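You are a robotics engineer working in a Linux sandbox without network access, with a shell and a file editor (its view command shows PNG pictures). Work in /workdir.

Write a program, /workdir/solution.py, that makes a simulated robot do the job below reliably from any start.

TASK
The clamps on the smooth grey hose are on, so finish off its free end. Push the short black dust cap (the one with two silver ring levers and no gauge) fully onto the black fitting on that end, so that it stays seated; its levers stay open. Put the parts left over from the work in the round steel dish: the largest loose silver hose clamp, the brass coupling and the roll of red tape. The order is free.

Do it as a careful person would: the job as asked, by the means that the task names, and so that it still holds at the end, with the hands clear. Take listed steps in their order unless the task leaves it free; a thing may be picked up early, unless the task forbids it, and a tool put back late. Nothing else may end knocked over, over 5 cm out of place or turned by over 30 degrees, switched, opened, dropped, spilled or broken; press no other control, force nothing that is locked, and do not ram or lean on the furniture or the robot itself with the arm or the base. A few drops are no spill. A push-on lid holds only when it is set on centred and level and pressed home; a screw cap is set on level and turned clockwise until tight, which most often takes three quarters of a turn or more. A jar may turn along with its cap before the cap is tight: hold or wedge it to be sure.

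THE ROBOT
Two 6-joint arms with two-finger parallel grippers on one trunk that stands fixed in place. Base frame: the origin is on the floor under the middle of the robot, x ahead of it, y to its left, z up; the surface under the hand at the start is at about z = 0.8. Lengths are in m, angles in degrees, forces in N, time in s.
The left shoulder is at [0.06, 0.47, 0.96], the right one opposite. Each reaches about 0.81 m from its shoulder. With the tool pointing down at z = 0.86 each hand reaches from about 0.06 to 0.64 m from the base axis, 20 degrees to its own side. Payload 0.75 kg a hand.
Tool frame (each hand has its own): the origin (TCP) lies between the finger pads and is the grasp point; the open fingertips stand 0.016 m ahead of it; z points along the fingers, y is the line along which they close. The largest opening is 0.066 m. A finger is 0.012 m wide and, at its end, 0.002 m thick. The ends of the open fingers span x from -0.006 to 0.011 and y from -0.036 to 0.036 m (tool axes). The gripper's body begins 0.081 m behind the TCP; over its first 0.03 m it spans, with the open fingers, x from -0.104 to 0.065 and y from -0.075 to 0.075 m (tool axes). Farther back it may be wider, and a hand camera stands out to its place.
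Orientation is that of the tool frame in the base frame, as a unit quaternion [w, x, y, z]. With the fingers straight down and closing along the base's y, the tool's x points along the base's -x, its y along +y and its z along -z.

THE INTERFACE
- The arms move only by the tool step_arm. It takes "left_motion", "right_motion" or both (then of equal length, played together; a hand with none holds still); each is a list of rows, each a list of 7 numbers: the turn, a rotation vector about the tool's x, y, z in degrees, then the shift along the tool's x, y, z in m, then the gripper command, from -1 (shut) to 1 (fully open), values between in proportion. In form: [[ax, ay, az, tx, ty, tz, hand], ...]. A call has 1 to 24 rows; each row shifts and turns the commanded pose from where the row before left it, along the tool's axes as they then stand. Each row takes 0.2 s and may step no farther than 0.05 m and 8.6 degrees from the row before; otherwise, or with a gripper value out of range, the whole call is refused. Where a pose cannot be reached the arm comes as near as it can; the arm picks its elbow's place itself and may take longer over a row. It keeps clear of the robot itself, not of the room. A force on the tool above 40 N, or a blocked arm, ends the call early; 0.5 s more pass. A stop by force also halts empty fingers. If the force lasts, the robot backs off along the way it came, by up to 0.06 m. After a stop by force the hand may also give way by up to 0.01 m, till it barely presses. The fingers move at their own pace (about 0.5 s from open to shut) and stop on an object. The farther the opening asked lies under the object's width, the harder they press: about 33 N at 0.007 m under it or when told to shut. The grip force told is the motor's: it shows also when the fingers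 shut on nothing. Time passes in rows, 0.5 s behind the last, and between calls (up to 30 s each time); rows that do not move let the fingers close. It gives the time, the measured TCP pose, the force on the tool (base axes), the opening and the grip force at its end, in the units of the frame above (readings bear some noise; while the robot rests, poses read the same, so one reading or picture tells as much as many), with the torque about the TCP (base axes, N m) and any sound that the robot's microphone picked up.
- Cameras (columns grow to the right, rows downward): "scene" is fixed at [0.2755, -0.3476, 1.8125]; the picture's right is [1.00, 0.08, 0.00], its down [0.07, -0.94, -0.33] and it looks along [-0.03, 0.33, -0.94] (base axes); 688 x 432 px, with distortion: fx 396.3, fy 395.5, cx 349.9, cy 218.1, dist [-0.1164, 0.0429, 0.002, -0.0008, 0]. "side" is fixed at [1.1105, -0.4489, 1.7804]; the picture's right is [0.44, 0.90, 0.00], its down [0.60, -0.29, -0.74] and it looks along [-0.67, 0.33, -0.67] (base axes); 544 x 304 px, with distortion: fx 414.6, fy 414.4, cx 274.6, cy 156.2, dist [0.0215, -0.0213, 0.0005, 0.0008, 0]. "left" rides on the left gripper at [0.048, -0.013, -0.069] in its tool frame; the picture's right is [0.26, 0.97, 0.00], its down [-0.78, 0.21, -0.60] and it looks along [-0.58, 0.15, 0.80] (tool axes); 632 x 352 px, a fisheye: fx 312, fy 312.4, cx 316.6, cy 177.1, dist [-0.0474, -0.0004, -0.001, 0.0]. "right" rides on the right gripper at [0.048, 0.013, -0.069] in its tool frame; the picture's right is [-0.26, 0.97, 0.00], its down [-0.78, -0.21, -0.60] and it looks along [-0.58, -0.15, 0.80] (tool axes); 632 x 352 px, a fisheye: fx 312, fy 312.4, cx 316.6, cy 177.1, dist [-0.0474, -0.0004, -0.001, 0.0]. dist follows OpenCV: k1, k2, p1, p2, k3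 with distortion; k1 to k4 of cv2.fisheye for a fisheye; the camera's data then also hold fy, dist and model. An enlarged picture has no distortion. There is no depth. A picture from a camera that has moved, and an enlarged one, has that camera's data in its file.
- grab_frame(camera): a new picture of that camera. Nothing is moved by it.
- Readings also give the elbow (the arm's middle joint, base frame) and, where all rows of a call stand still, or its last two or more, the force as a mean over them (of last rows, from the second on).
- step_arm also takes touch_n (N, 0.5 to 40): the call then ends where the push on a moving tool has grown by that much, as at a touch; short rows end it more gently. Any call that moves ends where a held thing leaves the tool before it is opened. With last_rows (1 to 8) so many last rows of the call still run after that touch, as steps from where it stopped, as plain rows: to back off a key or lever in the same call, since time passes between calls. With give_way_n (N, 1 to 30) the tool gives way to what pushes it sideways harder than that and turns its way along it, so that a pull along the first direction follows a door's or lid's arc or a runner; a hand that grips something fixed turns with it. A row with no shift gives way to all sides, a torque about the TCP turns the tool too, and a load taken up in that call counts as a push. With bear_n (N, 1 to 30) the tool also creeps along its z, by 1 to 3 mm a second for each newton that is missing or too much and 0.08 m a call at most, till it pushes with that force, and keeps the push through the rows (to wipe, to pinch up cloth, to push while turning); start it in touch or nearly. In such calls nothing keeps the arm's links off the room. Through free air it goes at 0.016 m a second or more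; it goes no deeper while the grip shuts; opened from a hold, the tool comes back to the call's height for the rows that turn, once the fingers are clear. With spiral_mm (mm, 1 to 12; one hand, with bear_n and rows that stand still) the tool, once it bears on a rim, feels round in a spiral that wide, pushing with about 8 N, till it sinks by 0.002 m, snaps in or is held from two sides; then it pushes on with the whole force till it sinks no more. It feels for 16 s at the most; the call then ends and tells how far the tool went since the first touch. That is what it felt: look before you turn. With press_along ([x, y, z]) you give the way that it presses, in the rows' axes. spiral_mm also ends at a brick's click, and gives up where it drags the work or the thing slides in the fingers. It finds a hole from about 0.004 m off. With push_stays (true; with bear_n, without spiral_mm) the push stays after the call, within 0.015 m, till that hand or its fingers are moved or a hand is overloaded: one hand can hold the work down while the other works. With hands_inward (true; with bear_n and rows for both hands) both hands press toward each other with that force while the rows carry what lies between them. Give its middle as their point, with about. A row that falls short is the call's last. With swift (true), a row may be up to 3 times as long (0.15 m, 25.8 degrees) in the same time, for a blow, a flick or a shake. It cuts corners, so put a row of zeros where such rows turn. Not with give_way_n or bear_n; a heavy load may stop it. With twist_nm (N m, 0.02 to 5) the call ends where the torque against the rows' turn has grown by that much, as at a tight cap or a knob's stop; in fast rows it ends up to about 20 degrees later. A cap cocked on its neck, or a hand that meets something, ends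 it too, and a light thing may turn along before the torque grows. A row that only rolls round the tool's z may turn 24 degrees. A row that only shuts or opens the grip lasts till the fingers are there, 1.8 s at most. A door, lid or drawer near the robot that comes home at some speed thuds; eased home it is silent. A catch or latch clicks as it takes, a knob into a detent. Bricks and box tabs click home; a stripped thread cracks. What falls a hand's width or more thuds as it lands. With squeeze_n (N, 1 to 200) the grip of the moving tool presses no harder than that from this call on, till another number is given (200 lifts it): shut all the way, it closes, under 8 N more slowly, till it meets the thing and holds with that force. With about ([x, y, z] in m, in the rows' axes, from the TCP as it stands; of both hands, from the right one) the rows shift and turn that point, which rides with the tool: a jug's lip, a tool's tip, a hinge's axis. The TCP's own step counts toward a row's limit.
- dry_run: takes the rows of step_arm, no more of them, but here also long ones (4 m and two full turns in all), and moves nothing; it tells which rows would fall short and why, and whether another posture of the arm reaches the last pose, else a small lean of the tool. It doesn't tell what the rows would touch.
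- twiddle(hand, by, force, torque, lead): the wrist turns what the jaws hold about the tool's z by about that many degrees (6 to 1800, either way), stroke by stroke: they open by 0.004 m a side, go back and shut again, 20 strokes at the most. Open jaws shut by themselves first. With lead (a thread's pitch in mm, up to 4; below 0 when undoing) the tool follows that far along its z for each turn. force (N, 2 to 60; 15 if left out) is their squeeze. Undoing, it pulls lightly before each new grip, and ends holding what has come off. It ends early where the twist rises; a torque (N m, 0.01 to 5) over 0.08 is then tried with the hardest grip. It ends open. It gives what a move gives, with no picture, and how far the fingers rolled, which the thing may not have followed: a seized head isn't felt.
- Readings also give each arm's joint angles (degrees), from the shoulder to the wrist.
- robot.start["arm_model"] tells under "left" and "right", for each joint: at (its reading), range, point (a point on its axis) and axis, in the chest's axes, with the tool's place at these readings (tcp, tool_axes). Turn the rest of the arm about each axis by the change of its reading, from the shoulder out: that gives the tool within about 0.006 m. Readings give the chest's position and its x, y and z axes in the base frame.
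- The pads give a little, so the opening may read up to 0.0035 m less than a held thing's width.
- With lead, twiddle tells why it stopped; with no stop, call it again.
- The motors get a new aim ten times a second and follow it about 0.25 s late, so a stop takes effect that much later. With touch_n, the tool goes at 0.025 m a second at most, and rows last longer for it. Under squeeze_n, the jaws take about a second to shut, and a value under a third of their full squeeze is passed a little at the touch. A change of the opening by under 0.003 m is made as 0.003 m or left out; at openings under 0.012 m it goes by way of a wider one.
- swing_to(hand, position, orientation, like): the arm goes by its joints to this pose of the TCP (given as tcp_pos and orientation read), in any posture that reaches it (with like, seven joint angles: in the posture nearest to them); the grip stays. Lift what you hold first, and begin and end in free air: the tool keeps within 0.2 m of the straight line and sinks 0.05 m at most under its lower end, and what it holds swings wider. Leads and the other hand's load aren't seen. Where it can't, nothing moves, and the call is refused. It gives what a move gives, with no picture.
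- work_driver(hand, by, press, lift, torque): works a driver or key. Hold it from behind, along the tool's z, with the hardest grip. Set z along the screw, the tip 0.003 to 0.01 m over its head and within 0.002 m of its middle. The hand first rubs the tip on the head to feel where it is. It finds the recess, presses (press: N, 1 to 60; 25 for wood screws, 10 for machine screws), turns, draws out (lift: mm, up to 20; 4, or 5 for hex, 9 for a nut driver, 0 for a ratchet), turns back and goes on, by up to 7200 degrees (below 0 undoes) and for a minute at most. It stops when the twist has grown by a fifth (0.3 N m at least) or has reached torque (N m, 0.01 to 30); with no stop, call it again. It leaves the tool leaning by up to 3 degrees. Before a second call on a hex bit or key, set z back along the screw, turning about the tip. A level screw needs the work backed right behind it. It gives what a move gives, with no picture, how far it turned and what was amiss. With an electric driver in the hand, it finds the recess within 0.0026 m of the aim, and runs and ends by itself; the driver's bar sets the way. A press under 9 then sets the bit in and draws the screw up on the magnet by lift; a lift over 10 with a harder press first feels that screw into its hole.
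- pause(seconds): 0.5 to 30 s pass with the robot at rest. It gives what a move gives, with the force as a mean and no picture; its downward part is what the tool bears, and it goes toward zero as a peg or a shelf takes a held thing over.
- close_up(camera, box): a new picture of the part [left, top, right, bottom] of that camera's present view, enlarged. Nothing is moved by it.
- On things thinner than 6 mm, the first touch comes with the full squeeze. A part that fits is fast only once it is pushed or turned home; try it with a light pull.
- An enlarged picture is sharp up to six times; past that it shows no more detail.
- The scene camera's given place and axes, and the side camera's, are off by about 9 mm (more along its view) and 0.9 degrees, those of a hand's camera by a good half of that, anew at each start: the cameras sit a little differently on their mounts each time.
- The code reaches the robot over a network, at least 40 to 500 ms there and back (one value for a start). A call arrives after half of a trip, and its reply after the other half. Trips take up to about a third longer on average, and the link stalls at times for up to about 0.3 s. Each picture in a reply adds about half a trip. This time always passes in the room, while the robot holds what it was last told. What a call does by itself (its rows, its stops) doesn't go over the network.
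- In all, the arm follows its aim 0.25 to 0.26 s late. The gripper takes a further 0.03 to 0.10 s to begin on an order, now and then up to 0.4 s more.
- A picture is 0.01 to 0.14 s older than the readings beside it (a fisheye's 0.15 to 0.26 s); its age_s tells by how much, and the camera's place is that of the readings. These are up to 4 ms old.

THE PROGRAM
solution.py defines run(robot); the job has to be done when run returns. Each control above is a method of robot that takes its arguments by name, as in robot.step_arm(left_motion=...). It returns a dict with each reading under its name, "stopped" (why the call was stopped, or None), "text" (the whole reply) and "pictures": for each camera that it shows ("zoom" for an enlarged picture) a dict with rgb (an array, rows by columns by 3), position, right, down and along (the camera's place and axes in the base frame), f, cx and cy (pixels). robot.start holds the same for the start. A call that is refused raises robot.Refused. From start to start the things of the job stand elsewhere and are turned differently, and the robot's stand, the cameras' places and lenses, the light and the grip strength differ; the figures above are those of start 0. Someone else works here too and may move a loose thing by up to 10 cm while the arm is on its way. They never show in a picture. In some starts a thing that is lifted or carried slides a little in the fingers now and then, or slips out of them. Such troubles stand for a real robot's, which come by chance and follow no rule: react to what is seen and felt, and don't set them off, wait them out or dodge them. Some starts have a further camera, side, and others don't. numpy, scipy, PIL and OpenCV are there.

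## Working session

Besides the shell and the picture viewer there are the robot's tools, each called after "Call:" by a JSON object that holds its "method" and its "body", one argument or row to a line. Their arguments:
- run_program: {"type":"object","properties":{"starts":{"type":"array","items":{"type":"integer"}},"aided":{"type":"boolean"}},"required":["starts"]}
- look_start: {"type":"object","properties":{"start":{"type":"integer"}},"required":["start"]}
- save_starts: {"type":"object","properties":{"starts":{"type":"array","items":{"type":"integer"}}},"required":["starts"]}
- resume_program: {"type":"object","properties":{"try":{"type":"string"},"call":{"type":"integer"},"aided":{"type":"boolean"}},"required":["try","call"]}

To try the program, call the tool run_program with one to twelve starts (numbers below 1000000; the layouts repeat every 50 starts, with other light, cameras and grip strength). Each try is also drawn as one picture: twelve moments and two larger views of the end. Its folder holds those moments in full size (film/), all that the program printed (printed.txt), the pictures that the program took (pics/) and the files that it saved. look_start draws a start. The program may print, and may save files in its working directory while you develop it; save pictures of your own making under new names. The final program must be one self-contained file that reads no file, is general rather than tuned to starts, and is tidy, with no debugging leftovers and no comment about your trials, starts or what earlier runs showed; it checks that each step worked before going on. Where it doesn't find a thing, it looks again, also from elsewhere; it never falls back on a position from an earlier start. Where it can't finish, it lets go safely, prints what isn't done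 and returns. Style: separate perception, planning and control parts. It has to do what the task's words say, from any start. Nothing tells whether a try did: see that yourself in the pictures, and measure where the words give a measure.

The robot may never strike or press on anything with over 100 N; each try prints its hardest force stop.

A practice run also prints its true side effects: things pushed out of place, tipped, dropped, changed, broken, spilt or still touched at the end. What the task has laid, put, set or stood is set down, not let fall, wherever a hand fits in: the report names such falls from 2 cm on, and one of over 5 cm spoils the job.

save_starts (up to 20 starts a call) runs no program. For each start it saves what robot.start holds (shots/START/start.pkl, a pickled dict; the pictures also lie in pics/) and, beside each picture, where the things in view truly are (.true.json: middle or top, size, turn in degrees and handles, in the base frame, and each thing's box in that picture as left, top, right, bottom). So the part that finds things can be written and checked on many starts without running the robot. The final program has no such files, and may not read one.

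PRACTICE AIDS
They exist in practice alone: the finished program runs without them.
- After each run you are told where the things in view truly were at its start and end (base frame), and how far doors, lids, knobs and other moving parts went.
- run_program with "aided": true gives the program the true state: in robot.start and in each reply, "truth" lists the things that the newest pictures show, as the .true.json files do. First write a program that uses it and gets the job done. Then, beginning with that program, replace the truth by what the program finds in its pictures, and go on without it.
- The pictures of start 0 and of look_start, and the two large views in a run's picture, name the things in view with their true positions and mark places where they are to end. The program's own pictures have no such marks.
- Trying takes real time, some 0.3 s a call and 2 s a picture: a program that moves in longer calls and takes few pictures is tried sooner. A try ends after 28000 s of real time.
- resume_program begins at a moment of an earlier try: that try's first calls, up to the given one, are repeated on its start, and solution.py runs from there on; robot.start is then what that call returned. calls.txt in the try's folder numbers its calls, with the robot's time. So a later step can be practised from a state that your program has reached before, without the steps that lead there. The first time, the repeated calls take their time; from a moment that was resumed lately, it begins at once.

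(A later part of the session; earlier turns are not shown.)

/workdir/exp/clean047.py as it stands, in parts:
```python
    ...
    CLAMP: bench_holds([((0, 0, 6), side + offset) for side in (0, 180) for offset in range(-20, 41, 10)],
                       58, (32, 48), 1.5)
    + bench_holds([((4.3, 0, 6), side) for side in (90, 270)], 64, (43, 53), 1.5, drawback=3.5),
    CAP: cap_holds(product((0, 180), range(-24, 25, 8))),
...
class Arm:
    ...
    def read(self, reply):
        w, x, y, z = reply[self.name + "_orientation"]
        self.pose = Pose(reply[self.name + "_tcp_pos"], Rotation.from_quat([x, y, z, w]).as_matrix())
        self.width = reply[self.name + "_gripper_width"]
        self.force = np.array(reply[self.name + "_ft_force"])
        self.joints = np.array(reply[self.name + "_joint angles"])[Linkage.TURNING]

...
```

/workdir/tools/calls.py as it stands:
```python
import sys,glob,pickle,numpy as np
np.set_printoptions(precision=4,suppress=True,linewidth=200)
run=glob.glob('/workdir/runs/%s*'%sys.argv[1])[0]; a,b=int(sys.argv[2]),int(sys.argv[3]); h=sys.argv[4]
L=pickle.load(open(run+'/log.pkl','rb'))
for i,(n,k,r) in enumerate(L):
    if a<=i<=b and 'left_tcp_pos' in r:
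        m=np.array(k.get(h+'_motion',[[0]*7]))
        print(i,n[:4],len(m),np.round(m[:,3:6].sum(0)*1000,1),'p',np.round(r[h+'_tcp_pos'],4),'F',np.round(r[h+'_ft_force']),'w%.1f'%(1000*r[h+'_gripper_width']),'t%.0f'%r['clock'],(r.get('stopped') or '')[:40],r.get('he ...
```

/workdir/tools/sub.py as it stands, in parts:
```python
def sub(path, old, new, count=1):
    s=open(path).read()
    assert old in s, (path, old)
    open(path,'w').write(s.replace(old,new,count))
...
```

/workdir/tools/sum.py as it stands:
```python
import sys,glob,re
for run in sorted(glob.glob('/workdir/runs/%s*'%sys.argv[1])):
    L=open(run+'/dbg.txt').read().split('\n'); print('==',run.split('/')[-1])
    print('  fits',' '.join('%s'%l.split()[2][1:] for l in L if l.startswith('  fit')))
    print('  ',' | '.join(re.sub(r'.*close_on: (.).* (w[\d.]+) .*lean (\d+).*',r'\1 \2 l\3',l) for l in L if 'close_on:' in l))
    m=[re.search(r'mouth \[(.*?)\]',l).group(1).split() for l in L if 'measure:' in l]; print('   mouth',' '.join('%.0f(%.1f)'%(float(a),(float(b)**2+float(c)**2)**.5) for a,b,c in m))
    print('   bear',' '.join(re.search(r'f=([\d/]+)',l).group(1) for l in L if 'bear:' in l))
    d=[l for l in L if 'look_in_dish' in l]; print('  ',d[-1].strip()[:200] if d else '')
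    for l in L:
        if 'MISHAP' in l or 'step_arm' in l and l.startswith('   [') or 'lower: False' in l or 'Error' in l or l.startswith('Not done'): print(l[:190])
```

```bash
cd /workdir && sed -n 11,80p runs/050_start5111/dbg.txt | cut -c1-200; python3 tools/calls.py 050 44 75 left | cut -c1-190
```

```text
[2] look_round [coupling dish fitting] [coupling clamp tape cap]
     [6] search: {dish: 0.96, fitting: 0.93, cap: 0.88, coupling: 0.86, clamp: 0.74, tape: 0.98} dish(0.385 0.186 0.800 y0 p0) fitting(0.503 -0.258 0.821 y136 p5) cap(0.382 -0.019 0.818 y180 p0) coupl
[6] stow coupling
[6] inspect L coupling
     [8] spot: {coupling: 0.99, cap: 0.92, clamp: 0.73}(0.309 0.059 0.800 y40 p0)
  fit11  score 0.89 moved [ 4.3 -3.3 -6.4] [ 0.3 -0.4 -1.5] at [0.314 0.059 0.794] yaw 38.5 pitch 0.4
  fit12  score 0.85 moved [0.7 0.6 1.5] [ 0.1 -0.  -0.7] at [0.315 0.06  0.795] yaw 37.8 pitch 0.4
  fit13  score 0.87 moved [-0.  -0.7  0.3] [ 0.1 -0.4 -0.1] at [0.315 0.059 0.795] yaw 37.6 pitch 0.8
     [17] close_on: L p[0.315 0.057 0.816] off[-3.  3. -8.] w51.1 q[59. 37. 83. -1. 61.  6.] s0.491 lean 1 twist 6 err [-0.1 -0.  -0.5] fz6
  fit14  score 0.07 moved [ 2.8 -2.9  0.7] [ 0.4  0.7 -0. ] at [0.388 0.183 0.801] yaw 0.0 pitch -0.7
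  fit15  score 0.37 moved [ 60.3 -36.2  39.4] [ 5.6 -1.4 -0. ] at [0.446 0.15  0.839] yaw -0.1 pitch 1.4
[21] look_round [dish]
     [25] search: {dish: 0.98} fitting(0.503 -0.258 0.821 y136 p5) cap(0.390 -0.010 0.818 y180 p0) clamp(0.433 0.056 0.800 y-15 p0) tape(0.357 -0.157 0.800 y0 p0) dish(0.442 0.155 0.800 y0 p0)
  fit16  score 0.73 moved [10.4 -1.9 -3. ] [ 0.1  1.2 -0. ] at [0.452 0.153 0.797] yaw 0.0 pitch -1.2
     [34] lower: True(0.485 0.142 0.832 y160 p0)[ 0.2 -1.5  1.4]
     [35] let_go: L p[0.485 0.14  0.833] off[-2.  3. -8.] w63.2 q[38. 45. 64.  0. 71. 17.] s0.543
     [36] put_in_dish: coupling(0.028 -0.012 0.813 y70 p0)
  fit17  score 0.67 moved [0.2 1.3 0.8] [ 0.2 -0.1 -0. ] at [0.452 0.154 0.798] yaw 0.0 pitch -1.1
  fit18  score 0.76 moved [-0.5  2.3  3.6] [-0.2 -1.3  4.3] at [0.478 0.143 0.816] yaw 74.3 pitch 1.3
     [40] look_in_dish: coupling(0.026 -0.011 0.816 y74 p1)
[40] stow clamp
[40] inspect L clamp
     [42] spot: {clamp: 0.84, cap: 0.51}(0.439 0.055 0.800 y75 p0)
  fit19  score 0.54 moved [-0.8 -1.7  1.7] [ 1.4  0.6 -6.3] at [0.44  0.054 0.802] yaw 68.7 pitch -0.6
  fit20  score 0.51 moved [ 0.6 -0.7 -0.3] [ 0.2 -0.1 -0.1] at [0.441 0.054 0.801] yaw 68.6 pitch -0.6
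  fit21  score 0.48 moved [ 0.2 -0.8 -1.7] [ 0.1 -0.   3. ] at [0.442 0.054 0.8  ] yaw 71.7 pitch -0.5
  fit22  score 0.38 moved [-1.7  4.2 -0.1] [-1.2 -0.5  0.6] at [0.437 0.054 0.8  ] yaw 72.3 pitch 0.0
  fit23  score 0.52 moved [-0.1  5.5  1.5] [ 1.1  0.4 -2.9] at [0.432 0.055 0.801] yaw 69.3 pitch -0.5
  fit24  score 0.48 moved [ 0.3 -0.5 -1. ] [ 0.1  0.3 -0. ] at [0.433 0.055 0.8  ] yaw 69.3 pitch -0.7
  fit25  score 0.40 moved [-1.5  1.3 -0.7] [-1.1 -0.7 -1.1] at [0.431 0.054 0.8  ] yaw 68.2 pitch -0.1
  fit26  score 0.54 moved [0.5 3.7 1.8] [ 0.9  0.5 -2.8] at [0.428 0.056 0.801] yaw 65.4 pitch -0.6
  fit27  score 0.49 moved [ 0.6 -0.2 -1.1] [0.2 0.1 1.4] at [0.428 0.056 0.8  ] yaw 66.8 pitch -0.7
   MISHAP in close_on the left hand missed the wide clamp
While dealing with the wide clamp: the left hand missed the wide clamp.
[79] look_round [clamp] [clamp tape cap]
     [84] search: {cap: 0.88, clamp: 0.7, tape: 0.98} fitting(0.503 -0.258 0.821 y136 p5) dish(0.452 0.154 0.798 y0 p-1) cap(0.382 -0.019 0.818 y180 p0) clamp(0.405 0.057 0.800 y-15 p0) tape(0.357 -0.
[84] stow clamp
[84] inspect L clamp
     [87] spot: {clamp: 0.83, cap: 0.61}(0.416 0.059 0.800 y-15 p0)
  fit28  score 0.67 moved [1.1 1.6 2.6] [0.1 1.5 2.5] at [0.417 0.061 0.803] yaw -12.5 pitch -1.5
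  fit29  score 0.69 moved [ 0.9 -0.2 -1.4] [-0.   0.1  0.2] at [0.418 0.06  0.801] yaw -12.2 pitch -1.6
  fit30  score 0.67 moved [ 0.3  0.5 -0.8] [ 0.   0.1 -0.2] at [0.418 0.061 0.8  ] yaw -12.5 pitch -1.7
     [97] close_on: L p[0.422 0.059 0.817] off[-1.  3. -8.] w49.3 q[ 48.  50.  58.   1.  74. -55.] s0.555 lean 2 twist -54 err [-1.3  0.  -1.6] fz10
  fit31  score 0.57 moved [ 0.1  0.5 -0.1] [ 0.   0.1 -0. ] at [0.453 0.155 0.798] yaw 0.0 pitch -1.2
     [105] lower: True(0.434 0.125 0.829 y-130 p-0)[ 0.6 -0.5  3.4]
     [106] let_go: L p[0.435 0.124 0.832] off[ -3.   3. -12.] w61.2 q[43. 39. 75. -1. 66. 93.] s0.514
     [107] put_in_dish: coupling(0.026 -0.011 0.816 y74 p1) clamp(-0.017 -0.032 0.815 y140 p-0)
  fit32  score 0.68 moved [-0.  -0.6  0.1] [-0.   0.1 -0. ] at [0.452 0.154 0.798] yaw 0.0 pitch -1.3
  fit33  score 0.43 moved [5.  0.4 2.8] [ 0.8 -0.4 -5. ] at [0.431 0.124 0.818] yaw 135.0 pitch 0.4
     [111] look_in_dish: coupling(0.026 -0.011 0.816 y74 p1) clamp(-0.021 -0.030 0.818 y135 p0)
[111] stow tape
[112] inspect R tape
     [114] spot: {tape: 0.98, cap: 0.6}(0.366 -0.147 0.800 y0 p0)
[114] inspect R cap
     [116] spot: {cap: 0.76, tape: 0.32}(0.394 -0.009 0.818 y180 p0)
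  fit34  score 0.74 moved [-0.6 -4.4 -0.8] [ 2.6  1.4 -0. ] at [ 0.365 -0.152  0.799] yaw 0.0 pitch -1.4
  fit35  score 0.75 moved [ 2.  -1.   1.2] [ 0.1 -0.2 -0. ] at [ 0.367 -0.153  0.8  ] yaw 0.0 pitch -1.2
  fit36  score 0.74 moved [ 0.7 -2.2 -1.9] [-0.4  0.  -0. ] at [ 0.368 -0.155  0.798] yaw 0.0 pitch -1.2
     [126] close_on: R p[ 0.362 -0.132  0.821] off[-2. -2. -7.] w13.7 q[47. 30. 94.  3. 55. 26.] s0.455 lean 3 twist -27 err [0.3 0.  1. ] fz7
     [137] lower: True(0.309 0.014 0.820 y-117 p0)[2.2 3.5 2.5]
     [138] let_go: R p[0.31  0.015 0.82 ] off[-4. -2. -7.] w27.5 q[63. 48. 62.  0. 70. -1.] s0.548
[141] inspect L tape
     [143] spot: {tape: 0.99, cap: 0.94}(0.330 0.008 0.800 y0 p0)
  fit37  score 0.78 moved [ 2.1 -0.3 -4. ] [ 1.   0.5 -0. ] at [0.332 0.008 0.796] yaw -0.0 pitch -0.5
  fit38  score 0.76 moved [0.9 0.3 0.3] [ 0.1 -0.  -0. ] at [0.333 0.008 0.796] yaw -0.0 pitch -0.4
  fit39  score 0.75 moved [ 0.1  0.7 -0. ] [0.2 0.1 0. ] at [0.333 0.009 0.796] yaw -0.0 pitch -0.5
     [156] close_on: L p[ 0.313 -0.007  0.816] off[-1.  1. -4.] w13.5 q[62. 48. 62. -0. 72.  2.] s0.548 lean 1 twist 2 err [ 1.1  0.  -0.7] fz2
  fit40  score 0.55 moved [-0.3  0.3  0.2] [-0.3  0.3 -0. ] at [0.452 0.154 0.798] yaw 0.0 pitch -1.6
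     [166] lower: True(0.463 0.187 0.832 y-80 p-0)[-0.1 -0.8  1.9]
     [167] let_go: L p[0.462 0.187 0.834] off[-1.  2. -9.] w25.4 q[ 35.  36.  81.   0.  63. 134.] s0.497
44 step 7 [-38.1  26.6  57.5] p [0.4362 0.0647 0.888 ] F [-16.  16.  -1.] w58.0 t81  
46 step 4 [-0.7  7.4 37.5] p [0.4435 0.0566 0.8528] F [-18.  17.   0.] w58.0 t84  
48 step 2 [ 1.7 -0.3 22. ] p [0.4441 0.0556 0.8307] F [-17.  16.   1.] w58.0 t87  
50 step 1 [-0.3 -0.9 11.8] p [0.4464 0.0524 0.8228] F [ 2. -2.  6.] w58.0 t89  
51 step 1 [ 1.4 -4.   3.6] p [0.4423 0.0534 0.8176] F [ 6. -4.  5.] w58.0 t90  
52 step 3 [0. 0. 0.] p [0.442  0.0538 0.8171] F [-7.  7.  4.] w49.3 t91  
53 step 3 [0. 0. 0.] p [0.4423 0.0538 0.8168] F [ 7. -5.  1.] w58.1 t93  
55 step 3 [ -1.1  -5.5 -32.1] p [0.434  0.0614 0.8263] F [ 19. -18.  -5.] w58.1 t96  
56 step 2 [ -6.2   4.6 -22. ] p [0.437  0.0586 0.847 ] F [10. -8. -6.] w58.1 t97  
58 step 2 [-0.2 -3.5 16.6] p [0.4366 0.0544 0.8472] F [ 10. -11.   2.] w58.1 t99  
59 step 2 [ 3.9 -3.5 16.2] p [0.4335 0.0537 0.8401] F [ 1. -2.  4.] w58.1 t100  
60 step 1 [ 4.  -0.5  9. ] p [0.4319 0.0563 0.8286] F [-10.   8.   2.] w58.1 t101  
62 step 1 [ 0.4  1.9 11.4] p [0.4329 0.0573 0.8163] F [-14.  14.   4.] w58.1 t103  
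63 step 1 [-1.7  0.4 -0.4] p [0.4346 0.0553 0.8164] F [2. 0. 4.] w58.1 t104  
64 step 3 [0. 0. 0.] p [0.4353 0.0543 0.8165] F [-8.  7.  3.] w49.3 t105  
65 step 3 [0. 0. 0.] p [0.4357 0.0545 0.8162] F [ 6. -6.  1.] w58.3 t107  
67 step 3 [ -1.7  -5.1 -32.5] p [0.4294 0.0604 0.8281] F [ 19. -19.  -4.] w58.3 t110  
68 step 2 [ -4.4   2.9 -20.3] p [0.4303 0.0616 0.8442] F [-1.  3. -8.] w58.3 t111  
69 step 1 [-3.5  2.7 -4.1] p [0.4335 0.058  0.8511] F [ 11. -10.  -5.] w58.3 t112  
71 step 2 [ 1.7 -4.9 20.2] p [0.4322 0.0533 0.8492] F [ 10. -10.   3.] w58.3 t114  
72 step 2 [ 6.  -4.3 17.7] p [0.4297 0.0542 0.8396] F [ 2. -4.  4.] w58.3 t115  
73 step 1 [ 4.2 -1.4  8.4] p [0.4277 0.057  0.8296] F [-2.  2.  3.] w58.3 t116  
75 step 2 [ 1.   1.5 14.7] p [0.4289 0.0572 0.8162] F [ 3. -2.  6.] w58.1 t119  
```

```bash
cd /workdir && python3 - <<'EOF'
exec(open('tools/sub.py').read())
sub(P, "58, (32, 48), 1.5)", "58, (32, 52), 1.5)")
sub(P, "64, (43, 53), 1.5, drawback=3.5)", "64, (38, 53), 1.5, drawback=3.5)")
EOF
tools/build.sh src/90_main.py
```

```text
2136 solution.py
```

Call:
{"method": "run_program", "body": {
  "starts": [6000,6104,6208,6309,6412,6515,6621,6724]
}}

```text
start 6000: the program ran to its end; ended at 515 s after 293 calls; force stops 0; side effects: none; picture: runs/051_start6000/film.png
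truly, at the start (base frame, m): wide hose clamp middle [0.384, 0.067, 0.805], turned 178.0 degrees; steel parts dish middle [0.299, 0.204, 0.821], turned 78.0 degrees; cam adapter middle [0.478, -0.331, 0.817], turned -132.0 degrees; brass coupling middle [0.259, -0.003, 0.814], turned -8.0 degrees; insulating tape middle [0.259, -0.183, 0.809], turned 72.0 degrees; wide clamp screw middle [0.363, 0.056, 0.805], turned to -0.0 degrees (shut 0.0, open 720.0); dust cap first cam lever middle [0.341, -0.036, 0.818], turned to 125.0 degrees (shut 0.0, open 125.0); dust cap second cam lever middle [0.341, -0.104, 0.818], turned to 125.0 degrees (shut 0.0, open 125.0); dust cap middle [0.369, -0.07, 0.818], turned 90.0 degrees; gauge coupler first cam lever middle [0.509, 0.191, 0.818], turned to 0.0 degrees (shut 0.0, open 125.0); nut driver middle [0.528, -0.028, 0.816], turned 94.0 degrees; test valve lever middle [0.516, 0.265, 0.845], turned to 0.0 degrees (shut 0.0, open 90.0); gauge coupler middle [0.532, 0.24, 0.827], turned -177.0 degrees; rear clamp screw middle [0.484, -0.359, 0.827], turned to 0.0 degrees (shut 0.0, open 1980.0)
truly, at the end (base frame, m): wide hose clamp middle [0.293, 0.173, 0.819], turned 106.0 degrees; steel parts dish middle [0.299, 0.205, 0.821], turned 78.0 degrees; cam adapter middle [0.477, -0.336, 0.817], turned -130.0 degrees; brass coupling middle [0.332, 0.207, 0.828], turned 87.0 degrees; insulating tape middle [0.286, 0.232, 0.823], turned 93.0 degrees; dust cap first cam lever middle [0.455, -0.356, 0.827], turned to 125.0 degrees (shut 0.0, open 125.0); rear clamp screw middle [0.484, -0.364, 0.828], turned to 0.6 degrees (shut 0.0, open 1980.0); dust cap middle [0.455, -0.312, 0.821], turned -130.0 degrees; battery plug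 middle [0.585, 0.537, 0.893], turned 90.0 degrees; dust cap second cam lever middle [0.498, -0.304, 0.815], turned to 125.0 degrees (shut 0.0, open 125.0); wide clamp screw middle [0.276, 0.19, 0.819], turned to 0.0 degrees (shut 0.0, open 720.0); test valve lever middle [0.516, 0.265, 0.845], turned to 0.0 degrees (shut 0.0, open 90.0); worn rubber gasket middle [0.605, 0.45, 0.802], turned 90.0 degrees; outlet hose middle [0.608, -0.319, 0.848]; gauge needle middle [0.533, 0.219, 0.855], turned to 0.0 degrees (shut 0.0, open 270.0); gauge coupler middle [0.532, 0.24, 0.827], turned -177.0 degrees
truly, parts that move: wide clamp screw turns from 0 (shut) to 720 (open) degrees: -0 at the start, -0 to -0 on the way, 0 at the end; dust cap first cam lever turns from 0 (shut) to 125 (open) degrees: 125 at the start, 125 to 125 on the way, 125 at the end; dust cap second cam lever turns from 0 (shut) to 125 (open) degrees: 125 at the start, 125 to 125 on the way, 125 at the end; gauge coupler first cam lever turns from 0 (shut) to 125 (open) degrees: 0 at the start, 0 to 0 on the way, 0 at the end; test valve lever turns from 0 (shut) to 90 (open) degrees: 0 at the start, 0 to 0 on the way, 0 at the end; rear clamp screw turns from 0 (shut) to 1980 (open) degrees: 0 at the start, 0 to 0.6 on the way, 0.6 at the end; gauge needle turns from 0 (shut) to 270 (open) degrees: 0 at the start, 0 to 0 on the way, 0 at the end; gauge coupler second cam lever turns from 0 (shut) to 125 (open) degrees: 0 at the start, 0 to 0 on the way, 0 at the end
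While dealing with the red tape: the left hand lost sight of the red tape.

start 6104: the program ran to its end; ended at 398 s after 205 calls; force stops 0; side effects: none; picture: runs/051_start6104/film.png
truly, at the start (base frame, m): wide hose clamp middle [0.399, 0.062, 0.805], turned -28.0 degrees; steel parts dish middle [0.329, 0.209, 0.821], turned -179.0 degrees; cam adapter middle [0.478, -0.281, 0.817], turned -132.0 degrees; brass coupling middle [0.31, 0.057, 0.814], turned 147.0 degrees; insulating tape middle [0.302, -0.142, 0.809], turned 115.0 degrees; dust cap first cam lever middle [0.341, 0.014, 0.819], turned to 125.0 degrees (shut 0.0, open 125.0); wide clamp screw middle [0.422, 0.063, 0.805], turned to -0.0 degrees (shut 0.0, open 720.0); dust cap middle [0.369, -0.02, 0.818], turned 90.0 degrees; dust cap second cam lever middle [0.341, -0.055, 0.818], turned to 125.0 degrees (shut 0.0, open 125.0); nut driver middle [0.528, 0.022, 0.816], turned 94.0 degrees; gauge coupler first cam lever middle [0.509, 0.241, 0.818], turned to 0.0 degrees (shut 0.0, open 125.0); test valve lever middle [0.516, 0.315, 0.845], turned to 0.0 degrees (shut 0.0, open 90.0); gauge coupler middle [0.532, 0.29, 0.827], turned -177.0 degrees; gauge coupler second cam lever middle [0.56, 0.243, 0.818], turned to 0.0 degrees (shut 0.0, open 125.0); rear clamp screw middle [0.484, -0.309, 0.827], turned to 0.0 degrees (shut 0.0, open 1980.0); outlet hose middle [0.608, -0.268, 0.847]
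truly, at the end (base frame, m): wide hose clamp middle [0.323, 0.174, 0.819], turned 99.0 degrees; steel parts dish middle [0.329, 0.209, 0.821], turned -179.0 degrees; cam adapter middle [0.478, -0.285, 0.817], turned -130.0 degrees; brass coupling middle [0.362, 0.205, 0.828], turned -120.0 degrees; insulating tape middle [0.323, 0.235, 0.823], turned 107.0 degrees; dust cap first cam lever middle [0.455, -0.305, 0.824], turned to 125.0 degrees (shut 0.0, open 125.0); rear clamp screw middle [0.485, -0.314, 0.828], turned to 0.3 degrees (shut 0.0, open 1980.0); test valve lever middle [0.516, 0.315, 0.845], turned to 0.0 degrees (shut 0.0, open 90.0); dust cap middle [0.456, -0.261, 0.821], turned -130.0 degrees; wide clamp screw middle [0.308, 0.193, 0.819], turned to 0.0 degrees (shut 0.0, open 720.0); dust cap second cam lever middle [0.499, -0.253, 0.817], turned to 125.0 degrees (shut 0.0, open 125.0); gauge coupler middle [0.532, 0.29, 0.827], turned -177.0 degrees; gauge coupler first cam lever middle [0.509, 0.241, 0.818], turned to 0.0 degrees (shut 0.0, open 125.0); gauge coupler second cam lever middle [0.56, 0.243, 0.818], turned to 0.0 degrees (shut 0.0, open 125.0); outlet hose middle [0.608, -0.269, 0.848]; clamp tray middle [0.65, 0.365, 0.815], turned 90.0 degrees
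truly, parts that move: dust cap first cam lever turns from 0 (shut) to 125 (open) degrees: 125 at the start, 125 to 125 on the way, 125 at the end; wide clamp screw turns from 0 (shut) to 720 (open) degrees: -0 at the start, -0 to -0 on the way, 0 at the end; dust cap second cam lever turns from 0 (shut) to 125 (open) degrees: 125 at the start, 125 to 125 on the way, 125 at the end; gauge coupler first cam lever turns from 0 (shut) to 125 (open) degrees: 0 at the start, 0 to 0 on the way, 0 at the end; test valve lever turns from 0 (shut) to 90 (open) degrees: 0 at the start, 0 to 0 on the way, 0 at the end; gauge coupler second cam lever turns from 0 (shut) to 125 (open) degrees: 0 at the start, 0 to 0 on the way, 0 at the end; rear clamp screw turns from 0 (shut) to 1980 (open) degrees: 0 at the start, 0 to 0.3 on the way, 0.3 at the end; gauge needle turns from 0 (shut) to 270 (open) degrees: 0 at the start, 0 to 0 on the way, 0 at the end

start 6208: the program ran to its end; ended at 472 s after 250 calls; force stops 0; side effects: none; picture: runs/051_start6208/film.png
truly, at the start (base frame, m): wide hose clamp middle [0.494, 0.014, 0.805], turned -133.0 degrees; steel parts dish middle [0.4, 0.23, 0.821], turned 90.0 degrees; cam adapter middle [0.528, -0.281, 0.817], turned -132.0 degrees; brass coupling middle [0.301, 0.096, 0.814], turned -51.0 degrees; insulating tape middle [0.344, -0.214, 0.809], turned 38.0 degrees; dust cap first cam lever middle [0.391, 0.014, 0.818], turned to 125.0 degrees (shut 0.0, open 125.0); dust cap middle [0.419, -0.02, 0.818], turned 90.0 degrees; dust cap second cam lever middle [0.391, -0.054, 0.818], turned to 125.0 degrees (shut 0.0, open 125.0); wide clamp screw middle [0.489, -0.009, 0.805], turned to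 -0.0 degrees (shut 0.0, open 720.0); gauge coupler first cam lever middle [0.559, 0.241, 0.818], turned to 0.0 degrees (shut 0.0, open 125.0); nut driver middle [0.578, 0.022, 0.816], turned 94.0 degrees; test valve lever middle [0.566, 0.315, 0.845], turned to 0.0 degrees (shut 0.0, open 90.0); gauge coupler middle [0.582, 0.29, 0.827], turned -177.0 degrees; gauge coupler second cam lever middle [0.61, 0.243, 0.818], turned to 0.0 degrees (shut 0.0, open 125.0); rear clamp screw middle [0.534, -0.309, 0.827], turned to 0.0 degrees (shut 0.0, open 1980.0)
truly, at the end (base frame, m): wide hose clamp middle [0.385, 0.196, 0.819], turned 15.0 degrees; steel parts dish middle [0.4, 0.23, 0.821], turned 90.0 degrees; cam adapter middle [0.528, -0.286, 0.817], turned -130.0 degrees; brass coupling middle [0.43, 0.22, 0.828], turned 78.0 degrees; insulating tape middle [0.383, 0.251, 0.823], turned 64.0 degrees; dust cap first cam lever middle [0.505, -0.306, 0.828], turned to 125.0 degrees (shut 0.0, open 125.0); rear clamp screw middle [0.535, -0.315, 0.828], turned to 0.0 degrees (shut 0.0, open 1980.0); wide clamp screw middle [0.402, 0.213, 0.819], turned to 0.0 degrees (shut 0.0, open 720.0); dust cap middle [0.505, -0.262, 0.821], turned -130.0 degrees; battery plug middle [0.635, 0.587, 0.893], turned 90.0 degrees; test valve lever middle [0.566, 0.315, 0.845], turned to 0.0 degrees (shut 0.0, open 90.0); pump rocker switch middle [0.631, 0.644, 0.869], turned to -12.0 degrees (shut -12.0, open 12.0); dust cap second cam lever middle [0.549, -0.254, 0.814], turned to 125.0 degrees (shut 0.0, open 125.0); gauge needle middle [0.583, 0.269, 0.855], turned to 0.0 degrees (shut 0.0, open 270.0); gauge coupler middle [0.582, 0.29, 0.827], turned -177.0 degrees; battery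 isolator knob middle [0.629, 0.711, 0.877], turned to 0.0 degrees (shut 0.0, open 90.0)
truly, parts that move: dust cap first cam lever turns from 0 (shut) to 125 (open) degrees: 125 at the start, 125 to 125 on the way, 125 at the end; dust cap second cam lever turns from 0 (shut) to 125 (open) degrees: 125 at the start, 125 to 125 on the way, 125 at the end; wide clamp screw turns from 0 (shut) to 720 (open) degrees: -0 at the start, -0 to -0 on the way, 0 at the end; gauge coupler first cam lever turns from 0 (shut) to 125 (open) degrees: 0 at the start, 0 to 0 on the way, 0 at the end; test valve lever turns from 0 (shut) to 90 (open) degrees: 0 at the start, 0 to 0 on the way, 0 at the end; gauge coupler second cam lever turns from 0 (shut) to 125 (open) degrees: 0 at the start, 0 to 0 on the way, 0 at the end; rear clamp screw turns from 0 (shut) to 1980 (open) degrees: 0 at the start, 0 to 0 on the way, 0 at the end; pump rocker switch turns from -12 (shut) to 12 (open) degrees: -12 at the start, -12 to -12 on the way, -12 at the end

start 6309: the program ran to its end; ended at 500 s after 266 calls; force stops 0; side effects: none; picture: runs/051_start6309/film.png
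truly, at the start (base frame, m): wide hose clamp middle [0.457, -0.061, 0.805], turned 8.0 degrees; steel parts dish middle [0.379, 0.189, 0.821], turned 24.0 degrees; cam adapter middle [0.478, -0.331, 0.817], turned -132.0 degrees; brass coupling middle [0.274, 0.02, 0.814], turned -50.0 degrees; insulating tape middle [0.302, -0.213, 0.809], turned 177.0 degrees; dust cap first cam lever middle [0.341, -0.036, 0.818], turned to 125.0 degrees (shut 0.0, open 125.0); dust cap second cam lever middle [0.341, -0.104, 0.818], turned to 125.0 degrees (shut 0.0, open 125.0); dust cap middle [0.369, -0.07, 0.818], turned 90.0 degrees; nut driver middle [0.528, -0.028, 0.816], turned 94.0 degrees; gauge coupler first cam lever middle [0.509, 0.191, 0.818], turned to 0.0 degrees (shut 0.0, open 125.0); test valve lever middle [0.516, 0.265, 0.845], turned to 0.0 degrees (shut 0.0, open 90.0); gauge coupler middle [0.532, 0.24, 0.827], turned -177.0 degrees; gauge coupler second cam lever middle [0.56, 0.193, 0.818], turned to 0.0 degrees (shut 0.0, open 125.0); outlet hose middle [0.608, -0.318, 0.847]
truly, at the end (base frame, m): wide hose clamp middle [0.362, 0.159, 0.819], turned 24.0 degrees; steel parts dish middle [0.379, 0.189, 0.821], turned 24.0 degrees; cam adapter middle [0.478, -0.334, 0.817], turned -131.0 degrees; brass coupling middle [0.412, 0.191, 0.828], turned -122.0 degrees; insulating tape middle [0.37, 0.216, 0.823], turned -174.0 degrees; dust cap first cam lever middle [0.455, -0.354, 0.828], turned to 125.0 degrees (shut 0.0, open 125.0); battery plug middle [0.585, 0.537, 0.893], turned 90.0 degrees; dust cap middle [0.456, -0.309, 0.821], turned -131.0 degrees; pump rocker switch middle [0.581, 0.594, 0.869], turned to -12.0 degrees (shut -12.0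, open 12.0); dust cap second cam lever middle [0.499, -0.302, 0.814], turned to 125.0 degrees (shut 0.0, open 125.0); battery isolator knob middle [0.58, 0.661, 0.877], turned to 0.0 degrees (shut 0.0, open 90.0); test valve lever middle [0.516, 0.265, 0.845], turned to 0.0 degrees (shut 0.0, open 90.0); battery lead middle [0.644, 0.643, 0.987]; wide clamp screw middle [0.376, 0.179, 0.819], turned to 0.0 degrees (shut 0.0, open 720.0); worn rubber gasket middle [0.605, 0.45, 0.802], turned 90.0 degrees; gauge needle middle [0.533, 0.219, 0.855], turned to 0.0 degrees (shut 0.0, open 270.0)
truly, parts that move: dust cap first cam lever turns from 0 (shut) to 125 (open) degrees: 125 at the start, 125 to 125 on the way, 125 at the end; dust cap second cam lever turns from 0 (shut) to 125 (open) degrees: 125 at the start, 125 to 125 on the way, 125 at the end; gauge coupler first cam lever turns from 0 (shut) to 125 (open) degrees: 0 at the start, 0 to 0 on the way, 0 at the end; test valve lever turns from 0 (shut) to 90 (open) degrees: 0 at the start, 0 to 0 on the way, 0 at the end; gauge coupler second cam lever turns from 0 (shut) to 125 (open) degrees: 0 at the start, 0 to 0 on the way, 0 at the end; pump rocker switch turns from -12 (shut) to 12 (open) degrees: -12 at the start, -12 to -12 on the way, -12 at the end; battery isolator knob turns from 0 (shut) to 90 (open) degrees: 0 at the start, 0 to 0 on the way, 0 at the end; rear clamp screw turns from 0 (shut) to 1980 (open) degrees: 0 at the start, 0 to 0 on the way, 0 at the end

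start 6412: the program ran to its end; ended at 450 s after 240 calls; force stops 0; side effects: none; picture: runs/051_start6412/film.png
truly, at the start (base frame, m): wide hose clamp middle [0.48, 0.089, 0.805], turned -78.0 degrees; steel parts dish middle [0.441, 0.253, 0.821], turned 146.0 degrees; cam adapter middle [0.528, -0.281, 0.817], turned -132.0 degrees; brass coupling middle [0.371, 0.083, 0.814], turned 164.0 degrees; insulating tape middle [0.394, -0.148, 0.809], turned 177.0 degrees; dust cap second cam lever middle [0.391, -0.054, 0.818], turned to 125.0 degrees (shut 0.0, open 125.0); dust cap first cam lever middle [0.391, 0.014, 0.818], turned to 125.0 degrees (shut 0.0, open 125.0); dust cap middle [0.419, -0.02, 0.818], turned 90.0 degrees; nut driver middle [0.578, 0.022, 0.816], turned 94.0 degrees; gauge coupler first cam lever middle [0.559, 0.241, 0.818], turned to 0.0 degrees (shut 0.0, open 125.0); test valve lever middle [0.566, 0.315, 0.845], turned to 0.0 degrees (shut 0.0, open 90.0); gauge coupler middle [0.582, 0.29, 0.827], turned -177.0 degrees; gauge coupler second cam lever middle [0.61, 0.243, 0.818], turned to 0.0 degrees (shut 0.0, open 125.0); outlet hose middle [0.658, -0.268, 0.847]; timber offcut middle [0.69, -0.264, 0.818], turned 90.0 degrees
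truly, at the end (base frame, m): wide hose clamp middle [0.423, 0.227, 0.819], turned 13.0 degrees; steel parts dish middle [0.441, 0.253, 0.821], turned 147.0 degrees; cam adapter middle [0.528, -0.289, 0.817], turned -129.0 degrees; brass coupling middle [0.472, 0.246, 0.828], turned -107.0 degrees; insulating tape middle [0.425, 0.279, 0.823], turned -158.0 degrees; dust cap first cam lever middle [0.506, -0.31, 0.824], turned to 125.0 degrees (shut 0.0, open 125.0); wide clamp screw middle [0.44, 0.243, 0.819], turned to 0.0 degrees (shut 0.0, open 720.0); battery plug middle [0.635, 0.587, 0.893], turned 90.0 degrees; test valve lever middle [0.566, 0.315, 0.845], turned to 0.0 degrees (shut 0.0, open 90.0); dust cap middle [0.505, -0.265, 0.821], turned -129.0 degrees; pump rocker switch middle [0.631, 0.644, 0.869], turned to -12.0 degrees (shut -12.0, open 12.0); dust cap second cam lever middle [0.549, -0.256, 0.817], turned to 125.0 degrees (shut 0.0, open 125.0); gauge coupler middle [0.582, 0.29, 0.827], turned -177.0 degrees; worn rubber gasket middle [0.655, 0.5, 0.802], turned 90.0 degrees; gauge coupler first cam lever middle [0.559, 0.241, 0.818], turned to 0.0 degrees (shut 0.0, open 125.0); battery lead middle [0.694, 0.693, 0.987]
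truly, parts that move: dust cap second cam lever turns from 0 (shut) to 125 (open) degrees: 125 at the start, 125 to 125 on the way, 125 at the end; dust cap first cam lever turns from 0 (shut) to 125 (open) degrees: 125 at the start, 125 to 125 on the way, 125 at the end; gauge coupler first cam lever turns from 0 (shut) to 125 (open) degrees: 0 at the start, 0 to 0 on the way, 0 at the end; test valve lever turns from 0 (shut) to 90 (open) degrees: 0 at the start, 0 to 0 on the way, 0 at the end; gauge coupler second cam lever turns from 0 (shut) to 125 (open) degrees: 0 at the start, 0 to 0 on the way, 0 at the end; pump rocker switch turns from -12 (shut) to 12 (open) degrees: -12 at the start, -12 to -12 on the way, -12 at the end; rear clamp screw turns from 0 (shut) to 1980 (open) degrees: 0 at the start, 0 to 0 on the way, 0 at the end; wide clamp screw turns from 0 (shut) to 720 (open) degrees: -0 at the start, -0 to -0 on the way, 0 at the end

start 6515: the program ran to its end; ended at 317 s after 207 calls; force stops 0; side effects: none; picture: runs/051_start6515/film.png
truly, at the start (base frame, m): wide hose clamp middle [0.456, 0.083, 0.805], turned -35.0 degrees; steel parts dish middle [0.37, 0.313, 0.821], turned 12.0 degrees; cam adapter middle [0.478, -0.231, 0.817], turned -132.0 degrees; brass coupling middle [0.277, 0.115, 0.814], turned -6.0 degrees; insulating tape middle [0.325, -0.072, 0.809], turned 38.0 degrees; dust cap second cam lever middle [0.341, -0.004, 0.818], turned to 125.0 degrees (shut 0.0, open 125.0); dust cap middle [0.369, 0.03, 0.818], turned 90.0 degrees; dust cap first cam lever middle [0.341, 0.064, 0.818], turned to 125.0 degrees (shut 0.0, open 125.0); rear clamp screw middle [0.484, -0.259, 0.827],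 turned to 0.0 degrees (shut 0.0, open 1980.0); nut driver middle [0.528, 0.072, 0.816], turned 94.0 degrees; gauge coupler first cam lever middle [0.509, 0.291, 0.818], turned to 0.0 degrees (shut 0.0, open 125.0); test valve lever middle [0.516, 0.365, 0.845], turned to 0.0 degrees (shut 0.0, open 90.0); gauge coupler middle [0.532, 0.34, 0.827], turned -177.0 degrees; gauge coupler second cam lever middle [0.56, 0.293, 0.818], turned to 0.0 degrees (shut 0.0, open 125.0); outlet hose middle [0.608, -0.218, 0.847]; timber offcut middle [0.64, -0.214, 0.818], turned 90.0 degrees
truly, at the end (base frame, m): wide hose clamp middle [0.375, 0.294, 0.819], turned 113.0 degrees; steel parts dish middle [0.369, 0.32, 0.821], turned 19.0 degrees; cam adapter middle [0.478, -0.236, 0.817], turned -130.0 degrees; brass coupling middle [0.399, 0.34, 0.828], turned -103.0 degrees; insulating tape middle [0.354, 0.347, 0.823], turned 69.0 degrees; wide clamp screw middle [0.356, 0.308, 0.819], turned to 0.0 degrees (shut 0.0, open 720.0); test valve lever middle [0.516, 0.365, 0.845], turned to 0.0 degrees (shut 0.0, open 90.0); battery plug middle [0.585, 0.637, 0.893], turned 90.0 degrees; dust cap first cam lever middle [0.456, -0.256, 0.826], turned to 125.0 degrees (shut 0.0, open 125.0); gauge coupler middle [0.532, 0.34, 0.827], turned -177.0 degrees; rear clamp screw middle [0.485, -0.264, 0.828], turned to 0.2 degrees (shut 0.0, open 1980.0); gauge coupler first cam lever middle [0.509, 0.291, 0.818], turned to 0.0 degrees (shut 0.0, open 125.0); pump rocker switch middle [0.581, 0.694, 0.869], turned to -12.0 degrees (shut -12.0, open 12.0); dust cap middle [0.456, -0.212, 0.821], turned -130.0 degrees; worn rubber gasket middle [0.605, 0.55, 0.802], turned 90.0 degrees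; gauge coupler second cam lever middle [0.56, 0.293, 0.818], turned to 0.0 degrees (shut 0.0, open 125.0)
truly, parts that move: dust cap second cam lever turns from 0 (shut) to 125 (open) degrees: 125 at the start, 125 to 125 on the way, 125 at the end; dust cap first cam lever turns from 0 (shut) to 125 (open) degrees: 125 at the start, 125 to 125 on the way, 125 at the end; rear clamp screw turns from 0 (shut) to 1980 (open) degrees: 0 at the start, 0 to 0.2 on the way, 0.2 at the end; gauge coupler first cam lever turns from 0 (shut) to 125 (open) degrees: 0 at the start, 0 to 0 on the way, 0 at the end; test valve lever turns from 0 (shut) to 90 (open) degrees: 0 at the start, 0 to 0 on the way, 0 at the end; gauge coupler second cam lever turns from 0 (shut) to 125 (open) degrees: 0 at the start, 0 to 0 on the way, 0 at the end; pump rocker switch turns from -12 (shut) to 12 (open) degrees: -12 at the start, -12 to -12 on the way, -12 at the end; spare clamp screw turns from 0 (shut) to 720 (open) degrees: 0 at the start, 0 to 0 on the way, 0 at the end

start 6621: the program ran to its end; ended at 373 s after 239 calls; force stops 0; side effects: none; picture: runs/051_start6621/film.png
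truly, at the start (base frame, m): wide hose clamp middle [0.442, 0.033, 0.805], turned -164.0 degrees; steel parts dish middle [0.367, 0.237, 0.821], turned 175.0 degrees; cam adapter middle [0.478, -0.281, 0.817], turned -132.0 degrees; brass coupling middle [0.286, 0.057, 0.814], turned -4.0 degrees; insulating tape middle [0.275, -0.185, 0.809], turned -142.0 degrees; dust cap second cam lever middle [0.341, -0.054, 0.818], turned to 125.0 degrees (shut 0.0, open 125.0); dust cap middle [0.369, -0.02, 0.818], turned 90.0 degrees; dust cap first cam lever middle [0.341, 0.014, 0.818], turned to 125.0 degrees (shut 0.0, open 125.0); nut driver middle [0.528, 0.022, 0.816], turned 94.0 degrees; gauge coupler first cam lever middle [0.509, 0.241, 0.818], turned to 0.0 degrees (shut 0.0, open 125.0); test valve lever middle [0.516, 0.315, 0.845], turned to 0.0 degrees (shut 0.0, open 90.0); gauge coupler middle [0.532, 0.29, 0.827], turned -177.0 degrees; gauge coupler second cam lever middle [0.56, 0.243, 0.818], turned to 0.0 degrees (shut 0.0, open 125.0); outlet hose middle [0.608, -0.268, 0.847]
truly, at the end (base frame, m): wide hose clamp middle [0.362, 0.203, 0.819], turned 110.0 degrees; steel parts dish middle [0.367, 0.237, 0.821], turned 175.0 degrees; cam adapter middle [0.478, -0.284, 0.817], turned -131.0 degrees; brass coupling middle [0.401, 0.244, 0.828], turned 57.0 degrees; insulating tape middle [0.359, 0.264, 0.823], turned -130.0 degrees; dust cap first cam lever middle [0.455, -0.304, 0.823], turned to 125.0 degrees (shut 0.0, open 125.0); battery plug middle [0.585, 0.587, 0.893], turned 90.0 degrees; test valve lever middle [0.516, 0.315, 0.845], turned to 0.0 degrees (shut 0.0, open 90.0); wide clamp screw middle [0.343, 0.219, 0.819], turned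 to 0.0 degrees (shut 0.0, open 720.0); dust cap middle [0.456, -0.26, 0.821], turned -131.0 degrees; pump rocker switch middle [0.581, 0.644, 0.869], turned to -12.0 degrees (shut -12.0, open 12.0); gauge needle middle [0.533, 0.269, 0.855], turned to 0.0 degrees (shut 0.0, open 270.0); gauge coupler middle [0.532, 0.29, 0.827], turned -177.0 degrees; worn rubber gasket middle [0.605, 0.5, 0.802], turned 90.0 degrees; dust cap second cam lever middle [0.5, -0.252, 0.819], turned to 125.0 degrees (shut 0.0, open 125.0); battery isolator knob middle [0.58, 0.711, 0.877], turned to 0.0 degrees (shut 0.0, open 90.0)
truly, parts that move: dust cap second cam lever turns from 0 (shut) to 125 (open) degrees: 125 at the start, 125 to 125 on the way, 125 at the end; dust cap first cam lever turns from 0 (shut) to 125 (open) degrees: 125 at the start, 125 to 125 on the way, 125 at the end; gauge coupler first cam lever turns from 0 (shut) to 125 (open) degrees: 0 at the start, 0 to 0 on the way, 0 at the end; test valve lever turns from 0 (shut) to 90 (open) degrees: 0 at the start, 0 to 0 on the way, 0 at the end; gauge coupler second cam lever turns from 0 (shut) to 125 (open) degrees: 0 at the start, 0 to 0 on the way, 0 at the end; pump rocker switch turns from -12 (shut) to 12 (open) degrees: -12 at the start, -12 to -12 on the way, -12 at the end; battery isolator knob turns from 0 (shut) to 90 (open) degrees: 0 at the start, 0 to 0 on the way, 0 at the end; rear clamp screw turns from 0 (shut) to 1980 (open) degrees: 0 at the start, 0 to 1 on the way, 1 at the end

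start 6724: the program ran to its end; ended at 427 s after 247 calls; force stops 0; side effects: none; picture: runs/051_start6724/film.png
truly, at the start (base frame, m): wide hose clamp middle [0.435, 0.053, 0.805], turned 16.0 degrees; steel parts dish middle [0.383, 0.197, 0.821], turned -36.0 degrees; cam adapter middle [0.478, -0.331, 0.817], turned -132.0 degrees; brass coupling middle [0.298, -0.04, 0.814], turned 155.0 degrees; insulating tape middle [0.291, -0.177, 0.809], turned -39.0 degrees; dust cap second cam lever middle [0.341, -0.104, 0.818], turned to 125.0 degrees (shut 0.0, open 125.0); dust cap first cam lever middle [0.341, -0.036, 0.818], turned to 125.0 degrees (shut 0.0, open 125.0); dust cap middle [0.369, -0.07, 0.818], turned 90.0 degrees; wide clamp screw middle [0.451, 0.07, 0.805], turned to -0.0 degrees (shut 0.0, open 720.0); gauge coupler first cam lever middle [0.509, 0.191, 0.818], turned to 0.0 degrees (shut 0.0, open 125.0); nut driver middle [0.528, -0.028, 0.816], turned 94.0 degrees; rear clamp screw middle [0.484, -0.359, 0.827], turned to 0.0 degrees (shut 0.0, open 1980.0); test valve lever middle [0.516, 0.265, 0.845], turned to 0.0 degrees (shut 0.0, open 90.0); gauge coupler middle [0.532, 0.24, 0.827], turned -177.0 degrees; gauge coupler second cam lever middle [0.56, 0.193, 0.818], turned to 0.0 degrees (shut 0.0, open 125.0); outlet hose middle [0.608, -0.318, 0.847]
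truly, at the end (base frame, m): wide hose clamp middle [0.379, 0.163, 0.819], turned -78.0 degrees; steel parts dish middle [0.383, 0.197, 0.821], turned -36.0 degrees; cam adapter middle [0.477, -0.34, 0.817], turned -129.0 degrees; brass coupling middle [0.418, 0.2, 0.828], turned -100.0 degrees; insulating tape middle [0.367, 0.22, 0.823], turned -48.0 degrees; dust cap first cam lever middle [0.456, -0.36, 0.827], turned to 125.0 degrees (shut 0.0, open 125.0); rear clamp screw middle [0.485, -0.368, 0.829], turned to 0.1 degrees (shut 0.0, open 1980.0); dust cap middle [0.455, -0.316, 0.821], turned -129.0 degrees; dust cap second cam lever middle [0.498, -0.307, 0.814], turned to 125.0 degrees (shut 0.0, open 125.0); test valve lever middle [0.516, 0.265, 0.845], turned to 0.0 degrees (shut 0.0, open 90.0); outlet hose middle [0.609, -0.32, 0.848]; gauge needle middle [0.533, 0.219, 0.855], turned to 0.0 degrees (shut 0.0, open 270.0); gauge coupler middle [0.532, 0.24, 0.827], turned -177.0 degrees; wide clamp screw middle [0.395, 0.146, 0.819], turned to 0.0 degrees (shut 0.0, open 720.0); gauge coupler first cam lever middle [0.509, 0.191, 0.818], turned to 0.0 degrees (shut 0.0, open 125.0); hose clamp middle [0.622, 0.31, 0.809], turned -170.0 degrees
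truly, parts that move: dust cap second cam lever turns from 0 (shut) to 125 (open) degrees: 125 at the start, 125 to 125 on the way, 125 at the end; dust cap first cam lever turns from 0 (shut) to 125 (open) degrees: 125 at the start, 125 to 125 on the way, 125 at the end; wide clamp screw turns from 0 (shut) to 720 (open) degrees: -0 at the start, -0 to -0 on the way, 0 at the end; gauge coupler first cam lever turns from 0 (shut) to 125 (open) degrees: 0 at the start, 0 to 0 on the way, 0 at the end; rear clamp screw turns from 0 (shut) to 1980 (open) degrees: 0 at the start, 0 to 0.1 on the way, 0.1 at the end; test valve lever turns from 0 (shut) to 90 (open) degrees: 0 at the start, 0 to 0 on the way, 0 at the end; gauge coupler second cam lever turns from 0 (shut) to 125 (open) degrees: 0 at the start, 0 to 0 on the way, 0 at the end; pump rocker switch turns from -12 (shut) to 12 (open) degrees: -12 at the start, -12 to -12 on the way, -12 at the end
While dealing with the red tape: the right hand lost sight of the red tape.
```

```bash
cd /workdir && ls runs | tail -12 && python3 tools/sum.py 051 | grep -v '^  fits' | cut -c1-170
```

```text
047_start5139
048_start5111
049_start5111
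050_start5111
051_start6000
051_start6104
051_start6208
051_start6309
051_start6412
051_start6515
051_start6621
051_start6724
== 051_start6000
   L w51.0 l9 | L w42.3 l2 | R w13.2 l2 | L w13.2 l2 | R w36.1 l18 | R w22.1 l11
   mouth 40(12.2) 30(2.0) 21(1.9) 16(1.6) 10(0.3) 6(0.6) 3(0.6) 2(0.6) 2(0.5) 0(1.7) 38(5.3) 28(0.8) 21(1.1) 16(1.6) 10(0.6) 7(0.3) 2(0.6) -1(0.6) -5(0.6) -12(0.9) -16(1.
   bear 8/8 14/14 19/19 0/0
   [292] look_in_dish: coupling(0.033 0.002 0.814 y-94 p2) clamp(-0.006 -0.032 0.821 y95 p-2) tape(-0.013 0.028 0.815 y5 p1)
   MISHAP in close_on the left hand lost sight of the red tape
   [269] step_arm  ['heard: snap']
== 051_start6104
   L w29.0 l1 | L w42.6 l1 | L w14.5 l23 | R w36.1 l20 | R w22.3 l15
   mouth 37(6.1) 30(6.9) 22(2.5) 13(2.1) 10(0.9) 6(0.3) 4(0.2) -1(1.2) -4(0.6) -12(1.0) -17(0.9) -20(0.4)
   bear 8/8 14/14 19/19 0/0
   [204] look_in_dish: coupling(0.034 -0.005 0.811 y-125 p-0) clamp(-0.008 -0.036 0.817 y88 p1) tape(-0.006 0.026 0.814 y-4 p0)
   [181] step_arm  ['heard: snap']
== 051_start6208
   L w51.1 l4 | L w43.0 l36 | R w13.6 l2 | L w13.9 l4 | R w37.0 l20 | R w22.1 l12
   mouth 36(10.2) 30(8.7) 20(5.9) 16(0.5) 11(0.5) 6(1.4) 3(1.4) 2(1.0) -1(1.7) -7(1.1) -12(1.5) -16(1.6) -17(1.9)
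   bear 8/8 14/14 19/19 0/0
   [249] look_in_dish: coupling(0.032 -0.010 0.810 y-101 p3) clamp(-0.020 -0.032 0.823 y4 p-3) tape(-0.016 0.022 0.814 y15 p-3)
   [225] step_arm  ['heard: snap']
== 051_start6309
   L w28.1 l1 | R w43.2 l6 | L w43.2 l4 | R w12.7 l2 | L w13.2 l4 | R w36.0 l17 | R w26.9 l14
   mouth 44(5.7) 27(4.1) 21(1.5) 17(2.1) 10(0.5) 7(1.4) 2(0.8) -0(0.5) -4(2.5) -12(0.9) -16(0.8) -22(0.5)
   bear 8/8 14/14 19/19 0/0
   [265] look_in_dish: coupling(0.035 0.001 0.808 y63 p7) clamp(-0.023 -0.030 0.813 y18 p3) tape(-0.009 0.027 0.812 y-4 p2)
   [240] step_arm  ['heard: snap']
== 051_start6412
   L w50.9 l3 | L w42.9 l8 | R w13.7 l23 | L w12.9 l3 | R w36.1 l15 | R w22.4 l12
   mouth 36(6.2) 30(12.3) 22(6.9) 13(1.5) 10(1.0) 6(1.1) 3(0.4) -2(1.2) -4(0.4) -11(1.1) -16(0.4) -22(0.4)
   bear 8/8 14/14 18/17 0/0
   [239] look_in_dish: coupling(0.033 -0.004 0.811 y-103 p-0) clamp(-0.022 -0.026 0.820 y11 p-3) tape(-0.017 0.026 0.815 y0 p-2)
   [214] step_arm  ['heard: snap']
== 051_start6515
   L w28.9 l1 | L w41.1 l0 | L w13.3 l16 | R w36.3 l23 | R w22.6 l15
   mouth 45(5.8) 27(1.2) 21(2.0) 14(2.7) 11(0.8) 6(0.7) 3(1.1) -0(0.9) -6(0.1) -11(0.2) -16(0.5) -18(0.6)
   bear 8/8 14/14 19/19 0/0
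   [206] look_in_dish: coupling(0.026 0.023 0.816 y88 p1) clamp(0.008 -0.030 0.818 y89 p-0) tape(-0.018 0.023 0.814 y1 p-1)
   [181] step_arm  ['heard: snap']
== 051_start6621
   L w28.9 l2 | L w42.5 l11 | R w13.7 l17 | L w12.7 l4 | R w36.1 l19 | R w22.4 l14
   mouth 44(3.2) 27(8.5) 21(1.4) 14(1.4) 11(0.1) 6(0.6) 3(1.5) 2(1.2) 1(1.1) -0(0.5) -5(1.3) -11(1.1) -15(1.9) -22(1.4)
   bear 8/8 14/14 19/16 0/0
   [238] look_in_dish: coupling(0.036 0.005 0.810 y-113 p-5) clamp(-0.008 -0.037 0.814 y98 p3) tape(-0.008 0.026 0.813 y4 p2)
   [216] step_arm  ['heard: snap']
== 051_start6724
   L w29.4 l17 | L w43.2 l1 | R w13.8 l7 | L w13.5 l7 | R w36.2 l16 | R w22.4 l13
   mouth 44(4.6) 27(2.5) 18(0.6) 16(1.0) 9(1.4) 6(0.9) 3(0.4) 0(2.5) -4(1.1) -10(1.1) -17(0.2) -18(0.1)
   bear 8/8 14/14 19/19 0/0
   [246] look_in_dish: coupling(0.036 -0.000 0.812 y-101 p3) clamp(-0.007 -0.028 0.818 y-82 p-1) tape(-0.015 0.023 0.814 y-20 p-1)
   MISHAP in close_on the right hand lost sight of the red tape
   [222] step_arm  ['heard: snap']
```

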